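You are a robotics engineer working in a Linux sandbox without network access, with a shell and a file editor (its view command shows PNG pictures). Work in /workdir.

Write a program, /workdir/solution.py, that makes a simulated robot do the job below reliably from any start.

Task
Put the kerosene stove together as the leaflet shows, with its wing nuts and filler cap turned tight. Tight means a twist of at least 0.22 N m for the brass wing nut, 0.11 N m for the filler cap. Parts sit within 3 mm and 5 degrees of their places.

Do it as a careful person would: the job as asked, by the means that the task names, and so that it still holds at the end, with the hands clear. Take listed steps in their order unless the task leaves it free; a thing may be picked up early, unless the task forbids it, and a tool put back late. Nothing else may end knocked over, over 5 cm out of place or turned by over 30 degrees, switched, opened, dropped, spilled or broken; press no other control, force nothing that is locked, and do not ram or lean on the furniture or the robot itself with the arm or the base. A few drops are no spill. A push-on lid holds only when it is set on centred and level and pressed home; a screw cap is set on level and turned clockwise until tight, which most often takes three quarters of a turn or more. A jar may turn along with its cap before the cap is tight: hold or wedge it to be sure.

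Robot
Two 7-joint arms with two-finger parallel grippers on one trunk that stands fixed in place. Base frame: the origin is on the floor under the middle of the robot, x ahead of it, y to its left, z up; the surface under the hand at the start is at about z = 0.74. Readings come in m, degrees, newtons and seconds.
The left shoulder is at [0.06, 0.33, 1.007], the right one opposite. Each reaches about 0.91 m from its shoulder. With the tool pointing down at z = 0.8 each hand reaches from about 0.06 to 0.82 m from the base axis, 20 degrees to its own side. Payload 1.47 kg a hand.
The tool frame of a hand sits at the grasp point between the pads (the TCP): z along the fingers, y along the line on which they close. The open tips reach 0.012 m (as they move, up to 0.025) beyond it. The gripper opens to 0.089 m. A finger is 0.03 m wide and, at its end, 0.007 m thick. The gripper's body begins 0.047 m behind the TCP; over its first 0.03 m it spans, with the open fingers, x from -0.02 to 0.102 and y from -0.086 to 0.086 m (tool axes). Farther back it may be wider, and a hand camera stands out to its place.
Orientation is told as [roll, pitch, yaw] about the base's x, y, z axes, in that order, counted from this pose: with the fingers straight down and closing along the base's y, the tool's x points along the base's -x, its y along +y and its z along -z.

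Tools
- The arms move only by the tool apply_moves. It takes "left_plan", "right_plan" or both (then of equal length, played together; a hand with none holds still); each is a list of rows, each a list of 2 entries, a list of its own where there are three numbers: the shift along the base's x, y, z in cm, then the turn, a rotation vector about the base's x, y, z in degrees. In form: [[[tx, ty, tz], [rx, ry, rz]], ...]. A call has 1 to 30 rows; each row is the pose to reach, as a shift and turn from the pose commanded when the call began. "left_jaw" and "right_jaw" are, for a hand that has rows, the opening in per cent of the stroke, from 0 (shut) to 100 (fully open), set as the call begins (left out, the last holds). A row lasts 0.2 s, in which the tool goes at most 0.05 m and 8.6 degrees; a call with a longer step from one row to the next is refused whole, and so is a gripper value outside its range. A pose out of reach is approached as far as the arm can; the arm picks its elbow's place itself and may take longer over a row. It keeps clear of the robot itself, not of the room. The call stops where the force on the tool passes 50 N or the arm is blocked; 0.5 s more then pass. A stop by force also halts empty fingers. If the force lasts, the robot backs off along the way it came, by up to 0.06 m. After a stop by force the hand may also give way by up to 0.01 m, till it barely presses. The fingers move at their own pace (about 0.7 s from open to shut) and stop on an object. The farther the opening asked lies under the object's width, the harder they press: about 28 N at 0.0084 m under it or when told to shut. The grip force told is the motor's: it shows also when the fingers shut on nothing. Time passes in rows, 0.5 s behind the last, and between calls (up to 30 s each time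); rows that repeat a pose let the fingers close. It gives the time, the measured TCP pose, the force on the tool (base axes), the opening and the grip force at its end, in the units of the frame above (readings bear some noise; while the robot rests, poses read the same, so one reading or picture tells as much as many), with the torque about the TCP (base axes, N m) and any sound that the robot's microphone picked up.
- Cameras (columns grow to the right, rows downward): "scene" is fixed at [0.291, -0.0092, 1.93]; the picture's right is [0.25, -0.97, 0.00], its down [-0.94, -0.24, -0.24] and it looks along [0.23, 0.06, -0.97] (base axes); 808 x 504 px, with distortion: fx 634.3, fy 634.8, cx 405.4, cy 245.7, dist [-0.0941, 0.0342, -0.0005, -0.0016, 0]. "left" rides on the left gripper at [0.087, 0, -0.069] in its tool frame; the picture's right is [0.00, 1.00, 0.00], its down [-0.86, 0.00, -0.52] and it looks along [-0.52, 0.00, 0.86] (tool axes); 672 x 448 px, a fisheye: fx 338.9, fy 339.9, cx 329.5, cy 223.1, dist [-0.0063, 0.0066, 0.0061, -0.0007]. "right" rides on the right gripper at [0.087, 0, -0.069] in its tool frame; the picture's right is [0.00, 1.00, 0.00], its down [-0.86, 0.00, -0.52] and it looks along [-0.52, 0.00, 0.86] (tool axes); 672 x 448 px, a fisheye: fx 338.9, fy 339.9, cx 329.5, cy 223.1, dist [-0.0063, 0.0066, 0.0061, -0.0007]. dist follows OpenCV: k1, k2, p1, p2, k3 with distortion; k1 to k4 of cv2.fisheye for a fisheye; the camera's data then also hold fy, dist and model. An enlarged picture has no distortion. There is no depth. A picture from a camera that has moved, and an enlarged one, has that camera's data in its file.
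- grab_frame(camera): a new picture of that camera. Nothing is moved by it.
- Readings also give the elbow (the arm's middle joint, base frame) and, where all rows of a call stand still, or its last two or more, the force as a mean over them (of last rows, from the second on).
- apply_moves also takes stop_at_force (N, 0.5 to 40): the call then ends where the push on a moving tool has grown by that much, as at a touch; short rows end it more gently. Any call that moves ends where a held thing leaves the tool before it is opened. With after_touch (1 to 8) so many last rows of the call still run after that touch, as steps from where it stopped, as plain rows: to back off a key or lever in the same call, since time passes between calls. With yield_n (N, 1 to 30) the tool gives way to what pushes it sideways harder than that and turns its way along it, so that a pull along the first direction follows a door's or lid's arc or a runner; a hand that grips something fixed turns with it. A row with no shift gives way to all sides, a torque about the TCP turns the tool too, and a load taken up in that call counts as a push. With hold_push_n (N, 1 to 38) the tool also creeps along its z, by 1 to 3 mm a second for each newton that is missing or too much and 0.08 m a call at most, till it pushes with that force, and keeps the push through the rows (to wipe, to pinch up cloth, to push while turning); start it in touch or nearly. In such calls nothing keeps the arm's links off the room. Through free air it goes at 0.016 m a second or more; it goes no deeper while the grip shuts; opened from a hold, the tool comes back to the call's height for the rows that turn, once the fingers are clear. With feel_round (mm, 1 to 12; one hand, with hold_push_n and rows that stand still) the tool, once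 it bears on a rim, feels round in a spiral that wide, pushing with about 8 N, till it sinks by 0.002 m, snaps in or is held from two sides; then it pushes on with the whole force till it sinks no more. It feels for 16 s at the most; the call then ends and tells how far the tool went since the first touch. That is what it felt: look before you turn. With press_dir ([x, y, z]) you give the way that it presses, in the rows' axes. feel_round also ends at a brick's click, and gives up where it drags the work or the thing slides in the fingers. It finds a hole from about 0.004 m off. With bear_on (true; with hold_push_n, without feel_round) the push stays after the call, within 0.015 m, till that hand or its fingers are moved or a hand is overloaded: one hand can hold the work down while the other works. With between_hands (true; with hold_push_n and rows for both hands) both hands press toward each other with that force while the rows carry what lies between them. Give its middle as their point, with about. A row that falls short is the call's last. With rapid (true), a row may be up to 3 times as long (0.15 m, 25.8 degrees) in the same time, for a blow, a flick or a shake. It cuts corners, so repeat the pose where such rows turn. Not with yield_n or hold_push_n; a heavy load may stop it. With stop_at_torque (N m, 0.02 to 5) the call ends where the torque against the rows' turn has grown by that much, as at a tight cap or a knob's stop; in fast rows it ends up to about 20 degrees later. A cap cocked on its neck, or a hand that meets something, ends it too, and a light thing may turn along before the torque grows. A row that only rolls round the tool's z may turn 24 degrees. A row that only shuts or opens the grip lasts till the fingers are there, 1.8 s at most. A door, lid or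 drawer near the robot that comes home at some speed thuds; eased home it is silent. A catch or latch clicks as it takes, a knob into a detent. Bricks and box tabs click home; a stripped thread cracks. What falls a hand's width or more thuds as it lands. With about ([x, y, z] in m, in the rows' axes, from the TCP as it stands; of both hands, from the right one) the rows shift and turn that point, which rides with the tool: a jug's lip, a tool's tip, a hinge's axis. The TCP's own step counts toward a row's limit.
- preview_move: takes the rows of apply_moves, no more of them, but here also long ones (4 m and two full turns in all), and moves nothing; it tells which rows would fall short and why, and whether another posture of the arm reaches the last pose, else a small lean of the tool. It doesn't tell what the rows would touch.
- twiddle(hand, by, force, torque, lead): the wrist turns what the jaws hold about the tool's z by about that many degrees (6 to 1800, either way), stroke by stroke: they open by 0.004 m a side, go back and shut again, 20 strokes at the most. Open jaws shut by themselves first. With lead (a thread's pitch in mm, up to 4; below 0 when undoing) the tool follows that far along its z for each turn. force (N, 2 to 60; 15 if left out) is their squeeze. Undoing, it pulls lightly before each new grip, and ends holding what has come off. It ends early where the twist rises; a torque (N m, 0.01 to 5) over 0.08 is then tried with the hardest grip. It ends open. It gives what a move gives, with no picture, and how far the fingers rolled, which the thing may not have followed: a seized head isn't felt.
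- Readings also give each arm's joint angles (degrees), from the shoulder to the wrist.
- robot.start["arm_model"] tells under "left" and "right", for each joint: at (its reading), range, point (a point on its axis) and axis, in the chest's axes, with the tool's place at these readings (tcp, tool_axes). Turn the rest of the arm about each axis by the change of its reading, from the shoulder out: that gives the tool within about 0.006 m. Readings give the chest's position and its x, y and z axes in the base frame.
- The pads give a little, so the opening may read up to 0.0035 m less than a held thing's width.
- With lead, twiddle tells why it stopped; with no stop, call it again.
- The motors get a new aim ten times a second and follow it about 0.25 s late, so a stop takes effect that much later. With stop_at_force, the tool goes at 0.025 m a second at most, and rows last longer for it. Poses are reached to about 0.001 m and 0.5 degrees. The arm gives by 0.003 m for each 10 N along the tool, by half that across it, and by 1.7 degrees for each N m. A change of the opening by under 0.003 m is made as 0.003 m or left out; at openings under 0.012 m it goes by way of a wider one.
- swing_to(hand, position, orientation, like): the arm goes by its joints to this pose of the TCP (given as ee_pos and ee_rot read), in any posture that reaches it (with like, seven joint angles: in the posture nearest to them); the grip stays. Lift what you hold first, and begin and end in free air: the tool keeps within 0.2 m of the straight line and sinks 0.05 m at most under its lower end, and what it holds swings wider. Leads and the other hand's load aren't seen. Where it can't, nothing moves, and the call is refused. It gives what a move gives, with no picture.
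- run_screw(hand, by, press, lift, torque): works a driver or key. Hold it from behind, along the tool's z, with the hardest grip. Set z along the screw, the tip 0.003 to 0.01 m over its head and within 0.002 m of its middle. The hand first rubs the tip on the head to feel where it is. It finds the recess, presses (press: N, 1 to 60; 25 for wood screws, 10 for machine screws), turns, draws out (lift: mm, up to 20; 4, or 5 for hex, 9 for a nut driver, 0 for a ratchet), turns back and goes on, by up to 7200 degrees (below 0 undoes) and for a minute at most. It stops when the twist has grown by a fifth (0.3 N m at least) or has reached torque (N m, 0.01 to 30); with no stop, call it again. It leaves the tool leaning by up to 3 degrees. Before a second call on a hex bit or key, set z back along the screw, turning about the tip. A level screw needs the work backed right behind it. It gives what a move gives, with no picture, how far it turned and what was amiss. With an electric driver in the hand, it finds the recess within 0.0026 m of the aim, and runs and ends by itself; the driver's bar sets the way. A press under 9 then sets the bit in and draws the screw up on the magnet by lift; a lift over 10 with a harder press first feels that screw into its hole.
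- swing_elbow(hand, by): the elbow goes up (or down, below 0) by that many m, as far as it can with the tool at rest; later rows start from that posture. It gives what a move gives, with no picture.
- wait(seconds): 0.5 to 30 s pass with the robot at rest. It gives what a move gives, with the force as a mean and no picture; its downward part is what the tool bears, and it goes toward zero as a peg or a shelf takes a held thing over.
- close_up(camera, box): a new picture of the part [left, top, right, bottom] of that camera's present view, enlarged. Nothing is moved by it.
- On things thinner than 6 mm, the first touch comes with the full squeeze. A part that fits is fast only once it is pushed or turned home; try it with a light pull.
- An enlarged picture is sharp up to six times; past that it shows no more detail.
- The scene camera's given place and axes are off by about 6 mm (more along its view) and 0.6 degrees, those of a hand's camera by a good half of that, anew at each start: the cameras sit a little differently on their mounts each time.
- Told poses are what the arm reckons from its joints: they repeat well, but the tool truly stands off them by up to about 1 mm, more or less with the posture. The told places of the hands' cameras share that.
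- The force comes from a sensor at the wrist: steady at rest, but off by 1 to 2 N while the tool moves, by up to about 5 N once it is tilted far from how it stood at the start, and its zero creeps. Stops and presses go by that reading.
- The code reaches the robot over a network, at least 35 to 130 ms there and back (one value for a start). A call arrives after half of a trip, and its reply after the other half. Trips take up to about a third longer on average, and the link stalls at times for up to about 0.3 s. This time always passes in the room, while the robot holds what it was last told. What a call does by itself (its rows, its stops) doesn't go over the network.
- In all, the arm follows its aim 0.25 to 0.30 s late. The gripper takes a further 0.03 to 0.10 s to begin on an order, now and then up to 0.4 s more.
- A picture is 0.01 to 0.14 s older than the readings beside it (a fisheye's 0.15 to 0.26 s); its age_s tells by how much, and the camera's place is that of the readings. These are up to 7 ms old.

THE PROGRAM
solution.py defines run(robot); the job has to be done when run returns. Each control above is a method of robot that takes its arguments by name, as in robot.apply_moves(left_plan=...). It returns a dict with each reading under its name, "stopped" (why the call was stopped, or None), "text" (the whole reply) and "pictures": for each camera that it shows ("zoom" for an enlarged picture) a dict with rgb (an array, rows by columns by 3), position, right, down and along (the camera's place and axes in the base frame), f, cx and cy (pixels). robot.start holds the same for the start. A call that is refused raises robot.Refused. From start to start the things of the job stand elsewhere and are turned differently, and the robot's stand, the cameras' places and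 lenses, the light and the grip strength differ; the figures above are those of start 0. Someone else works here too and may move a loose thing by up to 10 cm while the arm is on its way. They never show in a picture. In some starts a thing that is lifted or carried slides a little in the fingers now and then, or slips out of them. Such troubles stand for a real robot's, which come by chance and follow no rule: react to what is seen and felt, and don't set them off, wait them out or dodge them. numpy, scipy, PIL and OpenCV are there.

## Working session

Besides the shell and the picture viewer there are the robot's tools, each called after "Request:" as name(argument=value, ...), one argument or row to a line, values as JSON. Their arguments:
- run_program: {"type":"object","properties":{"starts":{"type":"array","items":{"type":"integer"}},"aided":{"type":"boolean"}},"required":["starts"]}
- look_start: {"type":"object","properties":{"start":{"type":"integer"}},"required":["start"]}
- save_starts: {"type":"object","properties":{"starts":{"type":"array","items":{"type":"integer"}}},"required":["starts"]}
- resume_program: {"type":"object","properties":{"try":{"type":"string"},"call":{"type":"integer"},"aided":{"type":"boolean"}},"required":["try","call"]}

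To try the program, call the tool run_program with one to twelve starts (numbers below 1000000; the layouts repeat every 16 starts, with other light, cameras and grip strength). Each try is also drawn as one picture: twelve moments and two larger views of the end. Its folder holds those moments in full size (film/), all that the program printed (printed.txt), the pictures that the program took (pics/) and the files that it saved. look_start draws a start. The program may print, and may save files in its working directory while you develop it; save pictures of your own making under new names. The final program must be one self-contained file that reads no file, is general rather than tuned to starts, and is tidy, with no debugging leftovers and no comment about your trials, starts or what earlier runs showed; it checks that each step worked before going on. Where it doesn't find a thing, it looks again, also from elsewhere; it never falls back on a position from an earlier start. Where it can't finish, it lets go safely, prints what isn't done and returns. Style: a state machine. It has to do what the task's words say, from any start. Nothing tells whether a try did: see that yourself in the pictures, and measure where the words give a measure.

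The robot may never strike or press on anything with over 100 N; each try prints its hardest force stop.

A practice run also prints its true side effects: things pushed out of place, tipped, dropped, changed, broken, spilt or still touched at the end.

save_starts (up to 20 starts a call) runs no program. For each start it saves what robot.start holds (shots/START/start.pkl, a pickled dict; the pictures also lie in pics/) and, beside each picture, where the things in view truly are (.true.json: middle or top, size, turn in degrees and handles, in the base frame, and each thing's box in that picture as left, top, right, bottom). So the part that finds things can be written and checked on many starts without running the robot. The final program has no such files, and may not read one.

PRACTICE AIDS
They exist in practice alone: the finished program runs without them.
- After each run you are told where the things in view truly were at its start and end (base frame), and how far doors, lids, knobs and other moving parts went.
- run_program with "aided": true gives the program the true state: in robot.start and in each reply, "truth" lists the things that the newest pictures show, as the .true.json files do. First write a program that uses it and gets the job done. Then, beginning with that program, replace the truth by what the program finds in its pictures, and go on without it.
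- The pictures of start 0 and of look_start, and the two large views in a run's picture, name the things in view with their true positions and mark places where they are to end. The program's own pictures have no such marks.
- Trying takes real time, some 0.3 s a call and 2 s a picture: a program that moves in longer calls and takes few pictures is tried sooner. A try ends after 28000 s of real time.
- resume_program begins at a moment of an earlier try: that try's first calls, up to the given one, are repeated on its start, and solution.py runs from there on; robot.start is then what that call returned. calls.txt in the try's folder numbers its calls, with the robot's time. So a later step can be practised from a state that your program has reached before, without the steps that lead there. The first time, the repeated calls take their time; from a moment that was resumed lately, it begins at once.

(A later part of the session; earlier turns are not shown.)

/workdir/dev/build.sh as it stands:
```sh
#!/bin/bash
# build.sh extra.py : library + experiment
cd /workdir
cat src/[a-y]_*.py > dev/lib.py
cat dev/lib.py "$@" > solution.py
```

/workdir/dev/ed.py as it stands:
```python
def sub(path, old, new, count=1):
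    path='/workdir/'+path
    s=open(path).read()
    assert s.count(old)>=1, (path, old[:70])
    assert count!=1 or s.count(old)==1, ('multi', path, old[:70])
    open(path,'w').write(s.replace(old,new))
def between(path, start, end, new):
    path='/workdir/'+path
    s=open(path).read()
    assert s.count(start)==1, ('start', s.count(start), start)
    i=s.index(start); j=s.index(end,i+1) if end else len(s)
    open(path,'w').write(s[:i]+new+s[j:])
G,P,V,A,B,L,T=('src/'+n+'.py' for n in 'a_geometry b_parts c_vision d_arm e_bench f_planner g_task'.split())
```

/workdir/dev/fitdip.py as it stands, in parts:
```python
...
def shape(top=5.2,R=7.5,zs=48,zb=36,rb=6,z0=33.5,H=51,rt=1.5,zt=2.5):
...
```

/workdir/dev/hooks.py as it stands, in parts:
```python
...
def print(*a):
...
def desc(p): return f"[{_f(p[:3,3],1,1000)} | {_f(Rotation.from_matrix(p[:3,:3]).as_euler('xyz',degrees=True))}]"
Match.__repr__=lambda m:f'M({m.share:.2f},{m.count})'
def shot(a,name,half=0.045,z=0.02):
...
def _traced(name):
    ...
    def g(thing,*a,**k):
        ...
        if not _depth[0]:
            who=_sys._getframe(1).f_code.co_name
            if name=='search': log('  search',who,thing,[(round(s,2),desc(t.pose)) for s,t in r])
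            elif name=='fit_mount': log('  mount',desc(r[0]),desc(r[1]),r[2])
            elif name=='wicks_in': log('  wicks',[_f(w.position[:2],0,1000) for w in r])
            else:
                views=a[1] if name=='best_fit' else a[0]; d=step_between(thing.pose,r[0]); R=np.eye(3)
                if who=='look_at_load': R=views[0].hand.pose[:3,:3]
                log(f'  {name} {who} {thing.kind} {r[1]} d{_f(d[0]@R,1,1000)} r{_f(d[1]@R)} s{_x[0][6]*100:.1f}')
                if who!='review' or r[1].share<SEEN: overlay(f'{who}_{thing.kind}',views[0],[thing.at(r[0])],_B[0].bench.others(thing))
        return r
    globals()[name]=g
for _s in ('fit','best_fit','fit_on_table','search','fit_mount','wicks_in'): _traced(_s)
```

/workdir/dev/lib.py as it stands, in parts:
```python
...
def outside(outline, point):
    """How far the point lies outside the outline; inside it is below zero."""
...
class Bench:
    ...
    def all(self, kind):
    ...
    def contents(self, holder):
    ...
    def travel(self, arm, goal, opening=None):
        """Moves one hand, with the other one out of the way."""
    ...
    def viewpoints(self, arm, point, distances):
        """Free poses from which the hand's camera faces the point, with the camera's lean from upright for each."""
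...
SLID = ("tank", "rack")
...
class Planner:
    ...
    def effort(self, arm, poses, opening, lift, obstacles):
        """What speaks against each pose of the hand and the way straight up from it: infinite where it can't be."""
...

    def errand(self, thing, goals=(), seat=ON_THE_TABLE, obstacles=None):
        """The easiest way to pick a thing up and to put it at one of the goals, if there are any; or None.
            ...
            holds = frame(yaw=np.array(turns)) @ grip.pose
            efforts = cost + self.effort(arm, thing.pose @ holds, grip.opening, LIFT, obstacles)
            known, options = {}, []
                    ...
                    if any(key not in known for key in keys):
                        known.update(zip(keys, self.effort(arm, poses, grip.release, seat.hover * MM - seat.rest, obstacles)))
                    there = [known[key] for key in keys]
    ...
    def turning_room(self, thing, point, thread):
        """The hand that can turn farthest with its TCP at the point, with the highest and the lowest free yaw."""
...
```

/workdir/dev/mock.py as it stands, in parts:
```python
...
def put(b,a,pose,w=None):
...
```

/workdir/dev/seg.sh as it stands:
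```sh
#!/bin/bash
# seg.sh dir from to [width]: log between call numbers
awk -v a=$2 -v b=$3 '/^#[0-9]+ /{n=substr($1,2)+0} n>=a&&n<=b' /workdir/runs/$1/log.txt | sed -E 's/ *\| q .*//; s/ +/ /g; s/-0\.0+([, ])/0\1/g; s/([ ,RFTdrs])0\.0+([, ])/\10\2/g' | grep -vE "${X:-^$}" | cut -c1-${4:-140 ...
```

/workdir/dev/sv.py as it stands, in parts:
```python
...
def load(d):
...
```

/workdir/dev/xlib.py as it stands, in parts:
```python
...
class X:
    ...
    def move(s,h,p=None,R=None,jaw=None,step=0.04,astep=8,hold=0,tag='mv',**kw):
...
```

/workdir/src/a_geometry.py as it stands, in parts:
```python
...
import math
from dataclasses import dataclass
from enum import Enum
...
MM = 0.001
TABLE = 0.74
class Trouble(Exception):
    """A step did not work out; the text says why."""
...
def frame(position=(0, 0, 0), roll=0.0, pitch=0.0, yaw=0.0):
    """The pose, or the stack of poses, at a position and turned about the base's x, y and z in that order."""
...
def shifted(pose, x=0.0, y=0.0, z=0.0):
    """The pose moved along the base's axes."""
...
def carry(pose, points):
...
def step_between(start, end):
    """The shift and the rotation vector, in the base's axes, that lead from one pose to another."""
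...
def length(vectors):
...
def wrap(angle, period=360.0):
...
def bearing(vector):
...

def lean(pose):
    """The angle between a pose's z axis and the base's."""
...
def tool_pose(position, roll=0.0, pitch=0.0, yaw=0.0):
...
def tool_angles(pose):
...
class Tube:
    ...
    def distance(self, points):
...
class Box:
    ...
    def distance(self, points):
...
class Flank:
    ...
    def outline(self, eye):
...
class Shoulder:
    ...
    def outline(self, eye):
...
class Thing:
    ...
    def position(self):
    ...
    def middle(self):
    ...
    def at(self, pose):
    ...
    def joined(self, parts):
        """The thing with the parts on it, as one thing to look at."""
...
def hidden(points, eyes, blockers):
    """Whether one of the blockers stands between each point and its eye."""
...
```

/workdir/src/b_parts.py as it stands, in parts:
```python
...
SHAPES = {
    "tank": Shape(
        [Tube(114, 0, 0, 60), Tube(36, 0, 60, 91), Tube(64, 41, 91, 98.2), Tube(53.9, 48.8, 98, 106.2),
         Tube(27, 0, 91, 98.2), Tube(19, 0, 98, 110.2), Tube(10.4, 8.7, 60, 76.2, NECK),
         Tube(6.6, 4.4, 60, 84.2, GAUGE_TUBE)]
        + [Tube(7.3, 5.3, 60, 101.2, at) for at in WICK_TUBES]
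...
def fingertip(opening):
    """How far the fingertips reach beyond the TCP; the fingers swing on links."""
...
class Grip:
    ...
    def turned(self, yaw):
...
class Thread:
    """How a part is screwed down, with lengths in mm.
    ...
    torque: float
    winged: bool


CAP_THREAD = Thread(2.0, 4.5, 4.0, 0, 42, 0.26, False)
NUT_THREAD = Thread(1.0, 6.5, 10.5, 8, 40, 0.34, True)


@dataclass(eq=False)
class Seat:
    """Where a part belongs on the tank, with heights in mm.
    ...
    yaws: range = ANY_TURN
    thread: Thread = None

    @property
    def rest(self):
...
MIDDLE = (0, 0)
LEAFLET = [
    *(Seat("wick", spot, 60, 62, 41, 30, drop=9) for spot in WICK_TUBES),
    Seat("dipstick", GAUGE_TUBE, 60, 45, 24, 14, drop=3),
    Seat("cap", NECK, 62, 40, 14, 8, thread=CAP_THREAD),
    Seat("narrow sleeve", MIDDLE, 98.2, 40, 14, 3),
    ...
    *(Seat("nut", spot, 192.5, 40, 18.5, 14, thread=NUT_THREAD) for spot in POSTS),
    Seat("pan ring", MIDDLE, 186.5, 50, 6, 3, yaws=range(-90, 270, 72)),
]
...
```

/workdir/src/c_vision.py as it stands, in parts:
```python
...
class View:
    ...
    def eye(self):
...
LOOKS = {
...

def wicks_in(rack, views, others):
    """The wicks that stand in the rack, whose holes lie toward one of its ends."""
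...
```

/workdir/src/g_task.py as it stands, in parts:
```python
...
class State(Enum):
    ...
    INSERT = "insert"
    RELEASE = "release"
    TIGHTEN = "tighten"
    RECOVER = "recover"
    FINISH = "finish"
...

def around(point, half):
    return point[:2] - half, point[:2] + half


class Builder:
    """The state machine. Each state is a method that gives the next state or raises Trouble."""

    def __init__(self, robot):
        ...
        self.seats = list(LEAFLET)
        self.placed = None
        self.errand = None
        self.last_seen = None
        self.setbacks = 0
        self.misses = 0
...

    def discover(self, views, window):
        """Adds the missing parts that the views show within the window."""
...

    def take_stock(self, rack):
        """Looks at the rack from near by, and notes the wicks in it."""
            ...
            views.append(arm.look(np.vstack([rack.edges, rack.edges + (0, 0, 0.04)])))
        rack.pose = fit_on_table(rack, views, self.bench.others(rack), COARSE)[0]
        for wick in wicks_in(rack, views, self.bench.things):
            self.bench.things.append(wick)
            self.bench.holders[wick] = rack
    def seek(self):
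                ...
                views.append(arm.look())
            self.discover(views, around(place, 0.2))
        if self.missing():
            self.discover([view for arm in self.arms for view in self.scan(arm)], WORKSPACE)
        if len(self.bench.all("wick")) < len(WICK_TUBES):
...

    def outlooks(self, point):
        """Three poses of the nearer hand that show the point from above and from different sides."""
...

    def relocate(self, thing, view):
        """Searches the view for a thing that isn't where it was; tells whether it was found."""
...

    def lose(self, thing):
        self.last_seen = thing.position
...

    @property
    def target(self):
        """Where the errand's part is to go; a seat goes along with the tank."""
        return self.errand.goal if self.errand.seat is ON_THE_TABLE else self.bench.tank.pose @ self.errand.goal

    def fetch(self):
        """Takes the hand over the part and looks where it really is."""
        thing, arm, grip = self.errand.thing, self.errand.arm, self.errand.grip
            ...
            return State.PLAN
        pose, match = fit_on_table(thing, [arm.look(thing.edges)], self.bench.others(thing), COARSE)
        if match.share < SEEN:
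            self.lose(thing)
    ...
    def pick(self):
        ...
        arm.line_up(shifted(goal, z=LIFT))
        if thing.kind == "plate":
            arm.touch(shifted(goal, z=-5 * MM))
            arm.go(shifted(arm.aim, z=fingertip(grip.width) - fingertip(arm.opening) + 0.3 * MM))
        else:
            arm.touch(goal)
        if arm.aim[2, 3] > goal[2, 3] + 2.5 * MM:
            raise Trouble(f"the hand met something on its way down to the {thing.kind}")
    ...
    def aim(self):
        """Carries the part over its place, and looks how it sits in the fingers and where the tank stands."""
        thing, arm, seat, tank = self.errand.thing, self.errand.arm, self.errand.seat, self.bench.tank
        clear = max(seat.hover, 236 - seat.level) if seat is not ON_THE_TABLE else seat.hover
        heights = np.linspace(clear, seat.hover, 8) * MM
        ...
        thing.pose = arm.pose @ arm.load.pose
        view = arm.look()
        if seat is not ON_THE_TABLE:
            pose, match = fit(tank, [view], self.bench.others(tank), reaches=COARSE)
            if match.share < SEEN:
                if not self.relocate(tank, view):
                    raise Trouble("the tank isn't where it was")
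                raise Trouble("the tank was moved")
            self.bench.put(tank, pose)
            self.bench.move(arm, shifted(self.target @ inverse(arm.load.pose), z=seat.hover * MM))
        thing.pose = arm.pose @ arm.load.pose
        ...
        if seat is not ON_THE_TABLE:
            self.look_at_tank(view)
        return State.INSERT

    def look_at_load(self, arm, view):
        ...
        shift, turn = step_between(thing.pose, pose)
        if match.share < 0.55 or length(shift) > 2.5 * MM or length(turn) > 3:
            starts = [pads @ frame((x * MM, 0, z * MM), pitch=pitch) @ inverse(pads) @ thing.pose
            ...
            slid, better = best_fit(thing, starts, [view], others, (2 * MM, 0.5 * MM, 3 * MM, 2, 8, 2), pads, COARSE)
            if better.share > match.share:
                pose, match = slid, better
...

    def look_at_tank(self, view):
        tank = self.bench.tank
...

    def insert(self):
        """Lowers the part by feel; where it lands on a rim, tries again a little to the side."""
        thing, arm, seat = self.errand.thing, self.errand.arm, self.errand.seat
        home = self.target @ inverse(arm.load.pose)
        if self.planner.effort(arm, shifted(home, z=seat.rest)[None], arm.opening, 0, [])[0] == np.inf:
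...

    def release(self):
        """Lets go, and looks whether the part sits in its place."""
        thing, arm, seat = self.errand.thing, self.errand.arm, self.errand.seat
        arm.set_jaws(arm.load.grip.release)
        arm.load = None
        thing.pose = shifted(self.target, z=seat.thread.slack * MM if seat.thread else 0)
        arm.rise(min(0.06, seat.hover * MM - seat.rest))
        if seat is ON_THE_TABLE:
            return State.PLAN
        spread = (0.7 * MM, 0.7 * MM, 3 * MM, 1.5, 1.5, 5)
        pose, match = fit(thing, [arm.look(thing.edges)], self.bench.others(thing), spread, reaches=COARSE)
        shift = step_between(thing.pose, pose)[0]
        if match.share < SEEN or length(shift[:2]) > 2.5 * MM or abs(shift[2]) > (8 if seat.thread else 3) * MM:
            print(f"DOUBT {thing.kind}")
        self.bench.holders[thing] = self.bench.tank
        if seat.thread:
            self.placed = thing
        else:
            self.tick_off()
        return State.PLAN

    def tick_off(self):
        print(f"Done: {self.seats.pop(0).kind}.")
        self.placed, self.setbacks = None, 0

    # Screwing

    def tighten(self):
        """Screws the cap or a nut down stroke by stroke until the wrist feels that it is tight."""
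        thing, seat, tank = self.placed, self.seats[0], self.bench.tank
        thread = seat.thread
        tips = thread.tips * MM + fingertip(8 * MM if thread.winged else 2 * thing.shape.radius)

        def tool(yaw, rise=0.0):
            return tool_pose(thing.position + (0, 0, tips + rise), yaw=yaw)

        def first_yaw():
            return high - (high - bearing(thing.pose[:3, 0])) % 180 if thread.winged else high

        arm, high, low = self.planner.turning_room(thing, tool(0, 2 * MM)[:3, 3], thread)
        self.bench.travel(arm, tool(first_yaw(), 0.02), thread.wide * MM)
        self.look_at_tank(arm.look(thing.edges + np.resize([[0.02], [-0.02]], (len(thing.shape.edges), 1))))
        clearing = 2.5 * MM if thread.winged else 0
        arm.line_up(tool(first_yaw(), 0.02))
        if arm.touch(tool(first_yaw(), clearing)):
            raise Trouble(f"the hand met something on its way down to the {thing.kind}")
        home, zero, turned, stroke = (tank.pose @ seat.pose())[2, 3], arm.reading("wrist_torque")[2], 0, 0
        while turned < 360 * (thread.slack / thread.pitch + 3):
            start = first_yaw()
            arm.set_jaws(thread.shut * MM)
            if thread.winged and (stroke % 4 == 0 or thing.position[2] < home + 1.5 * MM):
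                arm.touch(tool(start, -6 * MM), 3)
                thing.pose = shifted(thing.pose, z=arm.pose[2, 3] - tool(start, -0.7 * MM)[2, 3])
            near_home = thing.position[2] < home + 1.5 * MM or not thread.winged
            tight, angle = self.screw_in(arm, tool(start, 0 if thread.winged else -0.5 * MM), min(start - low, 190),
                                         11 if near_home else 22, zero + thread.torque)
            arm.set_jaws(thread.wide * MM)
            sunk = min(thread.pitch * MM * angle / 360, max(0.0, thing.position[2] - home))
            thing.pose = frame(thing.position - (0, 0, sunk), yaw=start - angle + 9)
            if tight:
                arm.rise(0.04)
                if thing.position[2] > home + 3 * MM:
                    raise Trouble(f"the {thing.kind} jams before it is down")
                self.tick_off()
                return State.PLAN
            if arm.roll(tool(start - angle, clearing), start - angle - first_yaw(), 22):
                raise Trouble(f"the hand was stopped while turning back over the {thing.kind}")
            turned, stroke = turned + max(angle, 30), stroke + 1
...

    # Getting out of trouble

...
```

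```bash
cd /workdir; PYTHONPATH=dev python - <<'EOF'
from ed import *
sub(L,'''    def errand(self, thing, goals=(), seat=ON_THE_TABLE, obstacles=None):''','''    def effort_in_sight(self, arm, poses, opening, lift, obstacles):
        """The effort, and more where the camera of the lifted hand can't see its fingertips or their place below."""
        lifted = shifted(poses, z=lift)
        tips = carry(np.array([poses, lifted]), np.array([(0, -6, 15), (0, 6, 15)]) * MM)
        eyes = np.broadcast_to((lifted @ CAMERA)[:, None, :3, 3], tips.shape)
        blind = hidden(tips.reshape(-1, 3), eyes.reshape(-1, 3), obstacles).reshape(tips.shape[:3]).mean((0, 2))
        return self.effort(arm, poses, opening, lift, obstacles) + 2.5 * blind

    def errand(self, thing, goals=(), seat=ON_THE_TABLE, obstacles=None):''')
sub(L,'efforts = cost + self.effort(arm, thing.pose @ holds','efforts = cost + self.effort_in_sight(arm, thing.pose @ holds')
sub(L,'''                        known.update(zip(keys, self.effort(arm, poses, grip.release, seat.hover * MM - seat.rest, obstacles)))''','''                        lift = seat.hover * MM - seat.rest
                        known.update(zip(keys, self.effort_in_sight(arm, poses, grip.release, lift, obstacles)))''')

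# task
sub(T,'''    RELEASE = "release"
''','''    RELEASE = "release"
    CHECK = "check"
''')
sub(T,'''        self.placed = None
        self.errand = None
''','''        self.placed = None
        self.turned = 0.0
        self.errand = None
''')
between(T,'    def discover(self, views, window):','    def take_stock','''    def discover(self, views, window, outline=None):
        """Adds the missing parts that the views show within the window, and not far off the outline."""
        for kind in self.missing():
            for score, thing in search(kind, views, self.bench.things, window, PARTS[kind] - len(self.bench.all(kind))):
                if score >= FOUND and (outline is None or outside(outline, thing.position) < 0.15):
                    self.bench.things.append(thing)

''')
sub(T,'''        rack.pose = fit_on_table(rack, views, self.bench.others(rack), COARSE)[0]
''','''        rack.pose = fit_on_table(rack, views, self.bench.others(rack), COARSE)[0]
        self.discover(views, around(rack.position, 0.17), self.bench.outline)
''')
sub(T,'self.discover(views, around(place, 0.2))','self.discover(views, around(place, 0.2), self.bench.outline)')
sub(T,'self.discover([view for arm in self.arms for view in self.scan(arm)], WORKSPACE)','self.discover([view for arm in self.arms for view in self.scan(arm)], WORKSPACE, self.bench.outline)')
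sub(T,'''        pose, match = fit_on_table(thing, [arm.look(thing.edges)], self.bench.others(thing), COARSE)
        if match.share < SEEN:''','''        pose, match = find_near(thing, [arm.look(thing.edges)], self.bench.others(thing))
        if match.share < SEEN:''')
sub(T,'''        pose, match = fit_on_table(thing, [arm.look(thing.edges)], self.bench.others(thing), COARSE)
        if match.share >= SEEN:''','''        pose, match = find_near(thing, [arm.look(thing.edges)], self.bench.others(thing))
        if match.share >= SEEN:''')
sub(T,'''        if thing.kind == "plate":
            arm.touch(shifted(goal, z=-5 * MM))
            arm.go(shifted(arm.aim, z=fingertip(grip.width) - fingertip(arm.opening) + 0.3 * MM))
        else:
            arm.touch(goal)
''','''        arm.touch(shifted(goal, z=-5 * MM if thing.kind == "plate" else 0))
''')
sub(T,'''        view = arm.look()
        if seat is not ON_THE_TABLE:
            pose, match = fit(tank, [view], self.bench.others(tank), reaches=COARSE)
            if match.share < SEEN:
                if not self.relocate(tank, view):
                    raise Trouble("the tank isn't where it was")
                raise Trouble("the tank was moved")
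            self.bench.put(tank, pose)
''','''        if seat is not ON_THE_TABLE:
            self.look_at_stove(arm.look())
''')
sub(T,'''        thing, arm, seat, tank = self.errand.thing, self.errand.arm, self.errand.seat, self.bench.tank
        clear =''','''        thing, arm, seat = self.errand.thing, self.errand.arm, self.errand.seat
        clear =''')
sub(T,'''            self.look_at_tank(view)
        return State.INSERT''','''            self.look_at_guide(seat, view)
        return State.INSERT''')
sub(T,'''        if match.share < 0.55 or length(shift) > 2.5 * MM or length(turn) > 3:''','''        if match.share < CLEAR + 0.1 or length(shift) > 2.5 * MM or length(turn) > 3:''')
sub(T,'if better.share > match.share:','if better.share > match.share + 0.1:')
between(T,'    def look_at_tank(self, view):','    def insert(self):','''    def look_at_stove(self, view):
        """Notes where the tank stands with all that is on it; it is trouble if that is far from where it stood."""
        tank = self.bench.tank
        parts = self.bench.contents(tank)
        stove, others = tank.joined(parts), self.bench.others(tank, *parts)
        pose, match = fit(stove, [view], others, reaches=COARSE)
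        if match.share < SEEN:
            pose, match = search_stove(stove, [tank, *parts], view, others)
        if match.share < SEEN:
            raise Trouble("the tank isn't to be seen")
        shift, turn = step_between(tank.pose, pose)
        self.bench.put(tank, pose)
        if length(shift) > 15 * MM or length(turn) > 8:
            raise Trouble("the tank was moved")

    def look_at_guide(self, seat, view):
        """Notes more exactly where the stove stands, by that part of it which guides the next one."""
        tank, guide = self.bench.tank, self.bench.all(seat.guide)[0]
        pose, match = fit(guide, [view], self.bench.others(guide), (2 * MM, 2 * MM, 0.1 * MM, 0.03, 0.03, 0.1))
        if match.share >= SEEN:
            self.bench.put(tank, shifted(tank.pose, *pose[:2, 3] - guide.position[:2]))

''')
sub(P,'''    thread: Thread = None
''','''    thread: Thread = None
    guide: str = "tank"
''')
sub(P,'Seat("pan ring", MIDDLE, 186.5, 50, 6, 3, yaws=range(-90, 270, 72)),','Seat("pan ring", MIDDLE, 186.5, 50, 6, 3, yaws=range(-90, 270, 72), guide="plate"),')
between(T,'    def release(self):','    def tick_off','''    def release(self):
        thing, arm, seat = self.errand.thing, self.errand.arm, self.errand.seat
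        arm.set_jaws(arm.load.grip.release)
        arm.load = None
        thing.pose = shifted(self.target, z=seat.thread.slack * MM if seat.thread else 0)
        arm.rise(min(0.06, seat.hover * MM - seat.rest))
        if seat is ON_THE_TABLE:
            return State.PLAN
        self.bench.holders[thing] = self.bench.tank
        return State.CHECK

    def check(self):
        """Looks whether the part sits in its place, from other sides too if the first view leaves a doubt."""
        thing, arm, seat = self.errand.thing, self.errand.arm, self.errand.seat
        view = arm.look(thing.edges)
        self.look_at_guide(seat, view)
        seated = self.shows_seated(view, thing, seat)
        for arm, pose in [] if seated else self.outlooks(thing.middle, (0.22, 0.28, 0.34)):
            if not seated:
                self.bench.travel(arm, pose, STROKE)
                self.look_at_stove(arm.look())
                seated = self.shows_seated(arm.look(thing.edges), thing, seat)
        if not seated:
            self.lose(thing)
            raise Trouble(f"the {thing.kind} doesn't sit in its place")
        if seat.thread:
            self.placed, self.turned = thing, 0.0
        else:
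            self.tick_off()
        return State.PLAN

    def shows_seated(self, view, thing, seat):
        spread = (0.7 * MM, 0.7 * MM, 3 * MM, 1.5, 1.5, 5)
        pose, match = fit(thing, [view], self.bench.others(thing), spread, reaches=COARSE)
        shift = step_between(thing.middle[None] * np.eye(4)[3][:3] + frame(thing.middle), frame(thing.at(pose).middle))[0]
        return (match.share >= 0.55 and match.count >= 12 and length(shift[:2]) < 3 * MM
                and abs(shift[2]) < (8 if seat.thread else 3) * MM)

''')
sub(T,'''        shift = step_between(thing.middle[None] * np.eye(4)[3][:3] + frame(thing.middle), frame(thing.at(pose).middle))[0]
''','''        shift = thing.at(pose).middle - thing.middle
''')
between(T,'    def outlooks(self, point):','    def relocate','''    def outlooks(self, point, distances=(0.32, 0.4)):
        """Three poses of the nearer hand that show the point from above and from different sides."""
        arm = min(self.arms, key=lambda arm: length(arm.shoulder - point))
        poses, leans = self.bench.viewpoints(arm, point, distances)
        blockers = [thing for thing in self.bench.things if thing.distance(point[None])[0] > 0]
        leans = leans + 30 * hidden(point, (poses @ CAMERA)[:, :3, 3], blockers)
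        poses = poses[leans < max(35, leans.min(initial=90) + 10)]
        eyes, chosen = (poses @ CAMERA)[:, :3, 3], []
        for _ in range(min(3, len(poses))):
            apart = np.min([length(eyes - eyes[index]) for index in chosen] or [-length(eyes - point)], 0)
            chosen.append(int(np.argmax(apart)))
        return [(arm, poses[index]) for index in chosen]

''')
sub(T,'self.outlooks(thing.middle, (0.22','self.outlooks(thing.top, (0.22')
sub(G,'''    @property
    def skin(self):
        return carry''','''    @property
    def top(self):
        return self.pose[:3, 2] * self.shape.bounds[1][2] + self.position

    @property
    def skin(self):
        return carry''')
sub(T,'''        blockers = [thing for thing in self.bench.things if thing.distance(point[None])[0] > 0]
''','''        blockers = [thing for thing in self.bench.things if thing.distance(point[None])[0] > MM]
''')
between(T,'    def tighten(self):','    # Getting out of trouble','''    def tighten(self):
        """Screws the cap or a nut down stroke by stroke until the wrist feels that it is tight."""
        thing, seat, tank = self.placed, self.seats[0], self.bench.tank
        thread = seat.thread
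        tips = thread.tips * MM + fingertip(8 * MM if thread.winged else 2 * thing.shape.radius)

        def tool(yaw, rise=0.0):
            return tool_pose(thing.position + (0, 0, tips + rise), yaw=yaw)

        def first_yaw():
            return high - (high - bearing(thing.pose[:3, 0])) % 180 if thread.winged else high

        arm, high, low = self.planner.turning_room(thing, tool(0, 2 * MM)[:3, 3], thread)
        self.bench.travel(arm, tool(first_yaw(), 0.03), thread.wide * MM)
        self.look_at_screw(arm, thing, seat)
        clearing = 2.5 * MM if thread.winged else 0
        self.bench.move(arm, tool(first_yaw(), 0.025))
        if arm.touch(tool(first_yaw(), clearing)):
            raise Trouble(f"the hand met something on its way down to the {thing.kind}")
        home, zero = (tank.pose @ seat.pose())[2, 3], arm.reading("wrist_torque")[2]
        for stroke in itertools.count():
            start, left = first_yaw(), thread.angle - self.turned
            if left < -1080:
                raise Trouble(f"the {thing.kind} turns without getting tight")
            arm.set_jaws(thread.shut * MM)
            if thread.winged and (stroke % 4 == 0 or left < 360):
                arm.touch(tool(start, -6 * MM), 3)
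                thing.pose = shifted(thing.pose, z=arm.pose[2, 3] - tool(start, -0.7 * MM)[2, 3])
            tight, angle = self.screw_in(arm, tool(start, 0 if thread.winged else -0.5 * MM), min(start - low, 190),
                                         left - 360, zero, thread.torque)
            arm.set_jaws(thread.wide * MM)
            sunk = min(thread.pitch * MM * angle / 360, max(0.0, thing.position[2] - home))
            thing.pose = frame(thing.position - (0, 0, sunk), yaw=start - angle + 9)
            self.turned += max(angle, 30)
            if tight:
                break
            if arm.roll(tool(start - angle, clearing), start - angle - first_yaw(), 22):
                raise Trouble(f"the hand was stopped while turning back over the {thing.kind}")
        arm.rise(0.04)
        if thing.position[2] > home + 3 * MM:
            raise Trouble(f"the {thing.kind} jams before it is down")
        self.tick_off()
        return State.PLAN

    def look_at_screw(self, arm, thing, seat):
        """Notes where the stove stands, and how the cap or nut is turned on it."""
        if self.setbacks:
            self.look_at_stove(arm.look())
        view = arm.look(np.vstack([thing.edges + 0.02, thing.edges - 0.02]))
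        self.look_at_guide(seat, view)
        if thing.shape.period:
            poses = thing.pose @ frame(yaw=np.arange(0, thing.shape.period, 15))
            spread = (0.5 * MM, 0.5 * MM, 1.5 * MM, 0.5, 0.5, 10)
            pose, match = best_fit(thing, poses, [view], self.bench.others(thing), spread)
            if match.share >= SEEN:
                thing.pose = frame(thing.position, yaw=bearing(pose[:3, 0]))

    @staticmethod
    def screw_in(arm, start, limit, free, zero, torque):
        """Turns clockwise up to the limit: fast through the free angle, then slowly, and in steps once the twist grows.

        Gives whether the twist got to the torque or stayed near it for long, and the angle turned.
        """
        angle, wary, firm = 0.0, 0, 0
        while angle < limit - 1:
            if wary:
                step, pace, options = 2, 2, {}
            elif angle < free - 10:
                step, pace, options = min(limit, free) - angle, 22, {"stop_at_torque": 0.15}
            else:
                step, pace, options = min(limit - angle, 56), 2, {"stop_at_torque": 0.12}
            stopped = arm.roll(start @ frame(yaw=angle), step, pace, **options)
            if length(arm.reading("ft_force")) > 25:
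                raise Trouble("the hand is blocked while turning")
            angle += max(1, wrap(tool_angles(start)[2] - angle - step / 2 - arm.yaw) + step / 2) if stopped else step
            felt = arm.reading("wrist_torque")[2] - zero
            firm += felt > 0.7 * torque
            if felt >= torque or firm > 12:
                return True, angle
            wary = 4 if felt > 0.08 or (stopped and options) else max(0, wary - 1)
        return False, angle

''')
sub(P,'''    winged: bool

''','''    winged: bool

    @property
    def angle(self):
        """About how far the part has to be turned."""
        return 360 * self.slack / self.pitch

''')
sub(V,'''def wicks_in(''','''def search_stove(stove, parts, view, others):
    """The pose of a stove that was moved, found by the highest of its parts that are round about its middle."""
    landmark = max((part for part in parts if part.shape.radius > 0.04), key=lambda part: part.top[2])
    looks = replace(LOOKS[landmark.kind], level=LOOKS[landmark.kind].level + (landmark.position[2] - TABLE) / MM)
    window = np.array(around(stove.position, 0.27))
    scores = votes(looks, [view], window)[0]
    spot = window[0] + CELL * np.array(np.unravel_index(np.argmax(scores), scores.shape))
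    poses = frame((*spot, TABLE), yaw=bearing(stove.pose[:3, 0]) + np.arange(-30, 31, 5))
    return best_fit(stove, poses, [view], others, ON_TABLE, frame((*spot, TABLE)), COARSE)


def wicks_in(''')
sub(G,'from dataclasses import dataclass','from dataclasses import dataclass, replace')
between(T,'def around(point, half):','class Builder','')
sub(G,'''def lean(pose):''','''def around(point, half):
    """The corners of a level square about the point."""
    return point[:2] - half, point[:2] + half


def lean(pose):''')
EOF
sed -n '/def review/,/return moved/p' src/g_task.py; cat dev/mock.py
```

```text
    def review(self, view, point):
        """Checks the things round the point against the view; tells whether one of them stands elsewhere."""
        moved = False
        for thing in self.bench.others(*self.bench.holders, *(arm.load.thing for arm in self.arms if arm.load)):
            others, before = self.bench.others(thing), thing.position
            if length(before[:2] - point[:2]) < 0.12 + thing.shape.radius and view.inside(view.project(thing.middle)):
                match = fit(thing, [view], others, reaches=COARSE)[1]
                if match.share < SEEN and self.relocate(thing, view):
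                    moved |= length(thing.position - before) > 5 * MM
        return moved
# offline planning bench: ideal arms
import sys, pickle, json, time, os
sys.path.insert(0,'/workdir/dev')
from lib import *
np.set_printoptions(precision=3,suppress=True,linewidth=170)
class Fake:
    class Refused(Exception): pass
    def __init__(s,start): s.start=start
def put(b,a,pose,w=None):
    a.aim=pose; b.link.readings[a.side+'_ee_pos']=pose[:3,3]; b.link.readings[a.side+'_ee_rot']=tool_angles(pose)
    if w is not None: b.link.readings[a.side+'_width']=w
def layout(s):
    b=Builder(Fake(pickle.load(open(f'/workdir/shots/0/start.pkl','rb')))); B=b.bench
    B.things=[Thing(k,SHAPES[k],p) for k,p in pickle.load(open(f'/workdir/dev/layout{s}.pk','rb'))]
    for w in B.all('wick'): B.holders[w]=B.all('rack')[0]
    for a in b.arms: put(b,a,a.rest_pose)
    B.stake_out(footprint(*B.things))
    return b
def route(B,a,goal,w): return B.route(a,np.array([a.aim,goal]),lambda p:B.clearance(p,w,B.obstacles(a),a.load))
def play(b,name):
    B=b.bench; out=[]; cpu=0; n=0
    while b.seats and n<40:
        seat=b.seats[0]; t0=time.time(); n+=1
        try: e=b.planner.next_errand(seat)
        except Trouble as t:
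            out.append(f'FAIL {t}'); b.seats.pop(0)
            if 'tank' in str(t): break
            [B.forget(x) for x in B.loose(seat.kind)[:1]]; continue
        a,th=e.arm,e.thing; t1=time.time()-t0
        for o in b.arms:
            if o is not a: put(b,o,o.rest_pose)
        h=shifted(th.pose@e.grip.pose,z=LIFT); r1=route(B,a,h,e.grip.opening); put(b,a,h,e.grip.width)
        a.load=Load(th,inverse(e.grip.pose),e.grip); h2=shifted(e.goal@e.grip.pose,z=e.seat.hover*MM); r2=route(B,a,h2,e.grip.width) if th.kind not in('tank','rack') else 1; a.load=None
        put(b,a,h2,e.grip.release); d=length(e.goal[:2,3]-th.position[:2]); B.put(th,e.goal); B.holders.pop(th,None)
        tilt=180-lean(h)
        o=f"{th.kind[:4]}:{a.side[0]}{e.effort:.1f}"+(f"/{tilt:.0f}°" if tilt>2 else '')+(f">{180-lean(h2):.0f}°" if abs(180-lean(h2)-tilt)>2 else '')+('' if r1 is not None and r2 is not None else ' NOROUTE')+(f' cpu{t1:.0f}' if t1>3 else '')
        if e.seat is ON_THE_TABLE: o=f'[{o} by {d*1000:.0f}]'
        else:
            B.holders[th]=B.tank; b.seats.pop(0)
            if seat.thread:
                try: a,hi,lo=b.planner.turning_room(th,th.position+(0,0,(seat.thread.slack+seat.thread.tips+2)*MM+0.024),seat.thread); o+=f'({a.side[0]}{hi-lo:.0f})'
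                except Trouble as t: o+=' FAIL turn'
        out.append(o)
    print(name,' '.join(out),flush=True)
if __name__=='__main__':
    for s in map(int,sys.argv[1:]): play(layout(s),s)
```

```bash
cd /workdir; PYTHONPATH=dev python - <<'EOF'
from ed import *
between(T,'    def relocate(self, thing, view):','    def lose(self','''    def locate(self, thing, view):
        """Where the view shows a thing, which may have been moved with all that is on it; or None."""
        parts = self.bench.contents(thing)
        whole, others = thing.joined(parts), self.bench.others(thing, *parts)
        pose, match = fit(whole, [view], others, reaches=COARSE)
        if match.share < SEEN and thing.kind == "tank":
            pose, match = search_stove(whole, [thing, *parts], view, others)
        if match.share >= SEEN:
            return pose
        for score, found in search(thing.kind, [view], others, around(thing.position, 0.13)):
            if score >= FOUND + 0.1:
                turn = bearing(found.pose[:3, 0]) - bearing(thing.pose[:3, 0])
                return found.pose @ frame(yaw=wrap(turn, thing.shape.period or 360) - turn)
        return None

    def review(self, view, point):
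        """Checks the things round the point against the view; tells whether one of them stands elsewhere."""
        moved = False
        for thing in self.bench.others(*self.bench.holders):
            if length(thing.position[:2] - point[:2]) < 0.12 + thing.shape.radius and view.inside(view.project(thing.middle)):
                pose = self.locate(thing, view)
                if pose is not None and length(thing.at(pose).middle - thing.middle) > 6 * MM:
                    print(f"The {thing.kind} stands elsewhere now.")
                    self.bench.put(thing, pose)
                    moved = True
        return moved

''')
between(T,'    def look_at_stove(self, view):','    def look_at_guide','''    def look_at_stove(self, view):
        """Notes where the tank stands; it is trouble if that is far from where it stood."""
        tank = self.bench.tank
        pose = self.locate(tank, view)
        if pose is None:
            raise Trouble("the tank isn't to be seen")
        shift, turn = step_between(tank.pose, pose)
        self.bench.put(tank, pose)
        if length(shift) > 15 * MM or length(turn) > 8:
            raise Trouble("the tank was moved")

''')
sub('dev/hooks.py',"for _s in ('fit','best_fit','fit_on_table',","for _s in ('fit','best_fit','fit_on_table','find_near','search_stove',")
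sub('dev/hooks.py',"views=a[1] if name=='best_fit' else a[0];","views=a[1] if name=='best_fit' else [a[1]] if name=='search_stove' else a[0];")
sub('dev/hooks.py',"who=_sys._getframe(1).f_code.co_name\n","who=_sys._getframe(1).f_code.co_name\n            if who=='locate': who=_sys._getframe(2).f_code.co_name\n")
sub('dev/hooks.py',"[thing.at(r[0])],_B[0].bench.others(thing))","[thing.at(r[0])],[o for o in _B[0].bench.things if o is not thing and not(thing.kind==o.kind and thing.kind in SLID) and not(thing.shape is not SHAPES[thing.kind] and o in _B[0].bench.holders)])")
sub('dev/hooks.py',"f'M({m.share:.2f},{m.count})'","f'M({m.share:.2f},{m.count})'")
EOF
dev/build.sh dev/hooks.py; time python dev/mock.py 0 2 4 7 8 11
```

```text
0 wick:l1.0 wick:l1.3 wick:l1.5/10° wick:l1.7/10° wick:l1.9 wick:l1.7/10° dips:l10.1/30°>54° cap:r0.0(r75) narr:l0.2 spre:r3.2/20° wide:r4.8/10° chim:l1.5 [nut:r0.9 by 94] [nut:r1.9 by 301] plat:l0.0 nut:l1.0(l220) nut:l1.5/10°(l220) nut:l1.6/10°(l220) pan :l0.0
2 [tank:l0.3 by 45] wick:l1.0 wick:l1.0 wick:l1.0 wick:l0.9 wick:l0.9 wick:l0.9 dips:l9.6/30°>53° [cap:r0.1 by 294] cap:l1.0(l70) narr:r2.9/20° spre:r3.1/20° wide:r4.6/10° chim:l1.5 [nut:l1.5 by 176] plat:l0.0 nut:l1.8(l220) nut:l3.0(l220) nut:l1.3(l220) pan :r5.1/10°
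4 wick:l2.2 wick:l2.3 wick:l2.4 wick:l2.3 wick:r1.6/10° wick:r1.2 [rack:l3.7 by 20] dips:l10.7/30°>53° cap:l0.9(r75) narr:r0.2 spre:r0.4 wide:r2.0 chim:l1.5 [nut:r1.5/10° by 203] plat:l0.0 nut:l1.2(l220) nut:l2.0(l220) nut:r3.8/10°(r220) pan :r0.0
7 [nut:r0.0 by 549] [nut:r3.9 by 279] [tank:l0.4 by 60] wick:l0.8 wick:l0.8 wick:l0.8 wick:l0.8 wick:l0.8 wick:l0.8 dips:l11.5/29°>53° cap:l0.0(r75) narr:r3.0/10° spre:r1.0 wide:r1.6 chim:l1.5 plat:l0.0 nut:l4.0(l220) nut:r2.6(l220) nut:r0.9(l220) pan :r0.1
8 wick:l1.5 wick:l1.6 wick:l1.6 wick:l1.5/10° wick:l1.4 wick:l1.2 [rack:l2.5 by 35] dips:l10.0/29°>53° cap:r0.2(l70) narr:r0.4 spre:r0.2 wide:r1.4 chim:l1.5 [nut:l2.2 by 180] plat:l0.0 nut:r0.7(r220) nut:l1.5(l220) nut:l1.2(r220) pan :r0.0
11 [cap:l0.0 by 92] [nut:r4.3/20° by 531] [nut:r3.1 by 369] [tank:l1.7/10° by 102] wick:l0.8 wick:l0.8 wick:l0.8 wick:l0.8 wick:l0.8 wick:l0.8 [rack:l0.1 by 35] dips:l9.1/29°>54° cap:l0.0(l70) narr:r4.1/20° spre:r4.7/30° wide:l4.7/10° chim:l1.5 plat:l0.0 nut:l3.3/10°(l220) nut:r6.7/30°(l220) nut:r2.2/10°(l220) pan :r7.7/20°
real	1m2.688s
user	1m2.111s
sys	0m0.196s
```

```bash
cd /workdir; cat > dev/e20.py <<'EOF'

def run(robot):
    b=Builder(robot); b.seats=[LEAFLET[i] for i in (0,6,7)]; b.run()
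EOF
dev/build.sh dev/hooks.py dev/e20.py; python -c "import solution"
```

```text
(no output)
```

Request:
run_program(
  starts=[5],
)

```text
start 5: the program ran to its end; ended at 339 s after 175 calls; force stops 0; side effects: none; picture: runs/030_start5/film.png
truly, at the start (base frame, m): stove tank middle [0.482, 0.057, 0.845], turned -90.0 degrees; stove wick middle [0.335, 0.479, 0.778], turned -82.0 degrees; stove wick middle [0.34, 0.448, 0.778], turned -82.0 degrees; stove wick middle [0.344, 0.416, 0.778], turned -82.0 degrees; stove wick middle [0.349, 0.384, 0.778], turned -82.0 degrees; stove wick middle [0.353, 0.353, 0.778], turned -82.0 degrees; stove wick middle [0.358, 0.321, 0.778], turned -82.0 degrees; fuel dipstick middle [0.325, 0.311, 0.746], turned -170.0 degrees; narrow flame sleeve middle [0.438, -0.412, 0.774], turned -22.0 degrees; flame spreader middle [0.543, -0.424, 0.754], turned 110.0 degrees; wide flame sleeve middle [0.324, -0.384, 0.779], turned -16.0 degrees; stove chimney middle [0.342, -0.165, 0.782], turned -92.0 degrees; stove top plate middle [0.552, 0.33, 0.746], turned 93.0 degrees; pan ring middle [0.548, -0.227, 0.76], turned -102.0 degrees; brass wing nut middle [0.283, 0.192, 0.749], turned -19.0 degrees; brass wing nut middle [0.318, -0.029, 0.749], turned 110.0 degrees
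truly, at the end (base frame, m): stove tank middle [0.482, 0.057, 0.845], turned -90.0 degrees; stove wick middle [0.482, 0.022, 0.83], turned 90.0 degrees; stove wick middle [0.375, 0.452, 0.778], turned -82.0 degrees; stove wick middle [0.379, 0.42, 0.778], turned -82.0 degrees; stove wick middle [0.384, 0.389, 0.778], turned -82.0 degrees; stove wick middle [0.388, 0.357, 0.778], turned -82.0 degrees; stove wick middle [0.392, 0.325, 0.778], turned -82.0 degrees; fuel dipstick middle [0.529, -0.025, 0.825], turned 105.0 degrees; narrow flame sleeve middle [0.438, -0.412, 0.774], turned -22.0 degrees; flame spreader middle [0.543, -0.424, 0.754], turned 110.0 degrees; wide flame sleeve middle [0.324, -0.384, 0.779], turned -16.0 degrees; stove chimney middle [0.342, -0.165, 0.782], turned -92.0 degrees; stove top plate middle [0.552, 0.33, 0.746], turned 93.0 degrees; pan ring middle [0.548, -0.227, 0.76], turned -102.0 degrees; brass wing nut middle [0.283, 0.192, 0.749], turned -19.0 degrees; brass wing nut middle [0.318, -0.029, 0.749], turned 110.0 degrees
#175 The stove is put together.
```

```bash
cd /workdir; grep -vE "^#|^==" runs/030_start5/log.txt | sed -E 's/ +/ /g; s/-0\.0+([, ])/0\1/g; s/([ ,RFTdrs])0\.0+([, ])/\10\2/g' | grep -v " review " | cut -c1-130; grep "^== " runs/030_start5/log.txt | tail -1; X='^==|^ fit' dev/seg.sh 030_start5 163 175 150 | sed -E 's/ P[0-9.,-]+,([0-9.]+) R[^,]+,[^,]+,/ z\1 /'
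```

```text
 search survey tank [(0.57, '[484.1,58.8,740.1 | 0,0,-90.4]')]
 mount [484.2,57.3,739.8 | 0,0.0,-90.0] [1.1,-0.4,2.5 | -0.2,-0.1,-0.2] M(0.63,5211)
 mount [483.6,57.3,740.0 | 0.1,0,-89.9] [0.1,-1.6,4.5 | -0.2,0,-0.4] M(0.82,7025)
 search discover plate [(0.7, '[552.8,331.6,740.0 | 0,0,93.4]')]
 search discover pan ring [(0.62, '[551.3,-216.4,740.0 | 0,0.0,41.9]')]
 search discover chimney [(0.63, '[344.3,-163.8,740.0 | 0,0.0,-0.0]')]
 search discover wide sleeve [(0.62, '[326.3,-383.2,740.0 | 0,0,0.0]')]
 search discover narrow sleeve [(0.67, '[440.3,-411.4,740.0 | 0,0,-0.0]')]
 search discover spreader [(0.83, '[545.5,-423.7,740.0 | 0,0,0.0]')]
 search discover rack [(0.72, '[349.3,391.3,740.0 | 0,0,98.0]')]
 search discover cap [(0.75, '[369.5,-272.5,740.0 | 0,0,-0.0]')]
 search discover dipstick [(0.57, '[333.4,286.9,742.7 | 1.4,83.1,108.0]')]
 search discover nut [(0.4, '[320.4,-28.3,740.0 | 0,0.0,109.3]'), (0.4, '[288.7,190.9,740.0 | 0,0,159.4]'), (0.29, '[303.4,34.2,74
 fit_on_table take_stock rack M(0.56,477) d-0.6,-2.2,-0.6 r0.1,0,0.1 s-1.1
 wicks ['336,478', '340,446', '345,415', '350,383', '354,351', '359,320']
 errand wick left seat 1.8 -0,-10,-112 -> -0,-10,60 cpu 0
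 find_near fetch wick M(0.84,56) d-0.4,1.3,0 r0,0,0 s-0.6
 fit look_at_stove tank M(0.80,1022) d0,-1.0,0 r0,0,-0.2 s-0.2
 fit look_at_load wick M(0.86,84) d-1.3,0,0.2 r0.2,-0.9,0 s-1.0
 fit look_at_guide tank M(0.90,418) d-0.2,1.2,0 r0,0.0,0.1 s0.2
 fit look_at_guide tank M(0.92,134) d0,-0.2,0 r0,0,0 s0.1
 fit shows_seated wick M(0.85,50) d0.1,-0.1,-0.9 r0.1,0,0 s-0.2
>> Done: wick.
 errand rack left RELAY [383.3,394.0,739.4 | 0,-0.1,98.1] 2.8 -0,-0,98 -> -0,-0,98 cpu 2
 find_near fetch rack M(1.00,175) d-0.4,0.7,-0.1 r0,0,0 s-0.6
 find_near slide rack M(1.00,175) d-0.2,0.6,-0.1 r0,0,-0.1 s-0.5
 errand dipstick left seat 11.2 0,35,107 -> -0,-49,60 cpu 0
 find_near fetch dipstick M(0.98,52) d-0.9,1.1,-0.1 r0.2,-0.1,1.1 s-1.7
 fit look_at_stove tank M(0.83,812) d0,-0.4,0 r-0.1,0,0 s0.2
 fit look_at_load dipstick M(0.86,44) d-1.2,0.4,0.8 r-0.3,-1.5,0.3 s-2.1
 fit look_at_guide tank M(0.92,12) d-0.3,0.6,0 r0,0.0,0 s-0.0
 fit look_at_guide tank M(0.86,19) d-0.3,-0.7,0 r0,0.0,0 s-0.0
 fit shows_seated dipstick M(0.98,44) d-0.1,0.1,0 r-0.3,-0.3,0 s0.0
>> Done: dipstick.
 errand cap left seat 1.2 0,0,90 -> -0,-0,15 cpu 0
 find_near fetch cap M(0.88,86) d-1.7,-1.1,0 r0,0,0 s0.2
 fit look_at_stove tank M(0.80,690) d-0.2,-0.6,0 r0,0,0.1 s-0.0
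 fit look_at_load cap M(0.92,82) d0,0,0 r-0.2,0,0.0 s0.3
 fit look_at_guide tank M(0.78,39) d0.3,0.4,0 r0,0,0 s-0.0
 fit look_at_guide tank M(0.00,0) d0,0.0,0 r0,0.0,0 s0.0
 fit shows_seated cap M(0.86,84) d-0.1,0.3,0.4 r0.4,-1.0,0 s0.5
 fit look_at_guide tank M(0.95,18) d0.9,0.6,0 r0,0,0 s-0.0
>> Done: cap.
>> The stove is put together.
== finish  real 400
#163 t320 r30 torque=0.12 z831.3 -151.0 F0.5,-0.9,-0.8 T-0.01,-0.08,-0.09 w30.8/28 the torque grew by the amo
#164 t321 r3 z831.3 -152.7 F0.2,-2.9,1.5 T0.06,-0.10,0.13 w30.8/28
#165 t322 r3 z831.3 -154.5 F0.7,-2.5,1.6 T0.02,-0.04,0.14 w30.8/28
#166 t324 r3 z831.3 -156.5 F0.7,-2.8,1.6 T0.05,-0.06,0.17 w30.8/28
#167 t325 r3 z831.2 -158.6 F-1.2,-4.9,2.5 T0.06,-0.14,0.19 w30.8/27
#168 t326 r3 z831.2 -160.5 F-0.6,-5.2,2.7 T0.11,-0.07,0.16 w30.8/28
#169 t328 r3 z831.3 -162.3 F-0.4,-5.5,2.6 T0.19,-0.05,0.20 w30.8/28
#170 t329 r3 z831.2 -164.4 F-0.7,-4.9,2.6 T0.06,-0.10,0.20 w30.8/28
#171 t330 r3 z831.2 -166.5 F-0.9,-4.5,2.8 T0.04,-0.08,0.23 w30.8/28
#172 t331 r3 z831.1 -168.1 F1.1,-2.4,1.3 T-0.10,-0.10,0.46 w30.8/28
#173 t332 r1 jaw=47.2 z830.8 -168.8 F-0.5,-0.3,-0.9 T0.04,-0.07,-0.01 w42.0/0
#174 t334 r4 z870.4 -168.8 F-0.5,-0.1,-0.8 T0.01,-0.08,-0.01 w42.0/0
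>> Done: cap.
#175 t339 r22 z1159.8 158.2 F-0.4,-0.2,-1.1 T0.03,-0.06,-0.01 w42.0/0
>> The stove is put together.
```

```bash
cd /workdir; PYTHONPATH=dev python - <<'EOF'
from ed import *
sub(P,'Thread(2.0, 4.5, 4.0, 0, 42, 0.26, False)','Thread(2.0, 4.5, 4.0, 0, 42, 0.2, False)')
sub(T,'step, pace, options = 2, 2, {}','step, pace, options = 1.6, 2, {}')
sub(T,'firm > 12:','firm > 16:')
sub(T,'wary = 4 if','wary = 6 if')
EOF
dev/build.sh dev/hooks.py; python -c "import solution"; cp -r src bak/src_031
```

```text
(no output)
```

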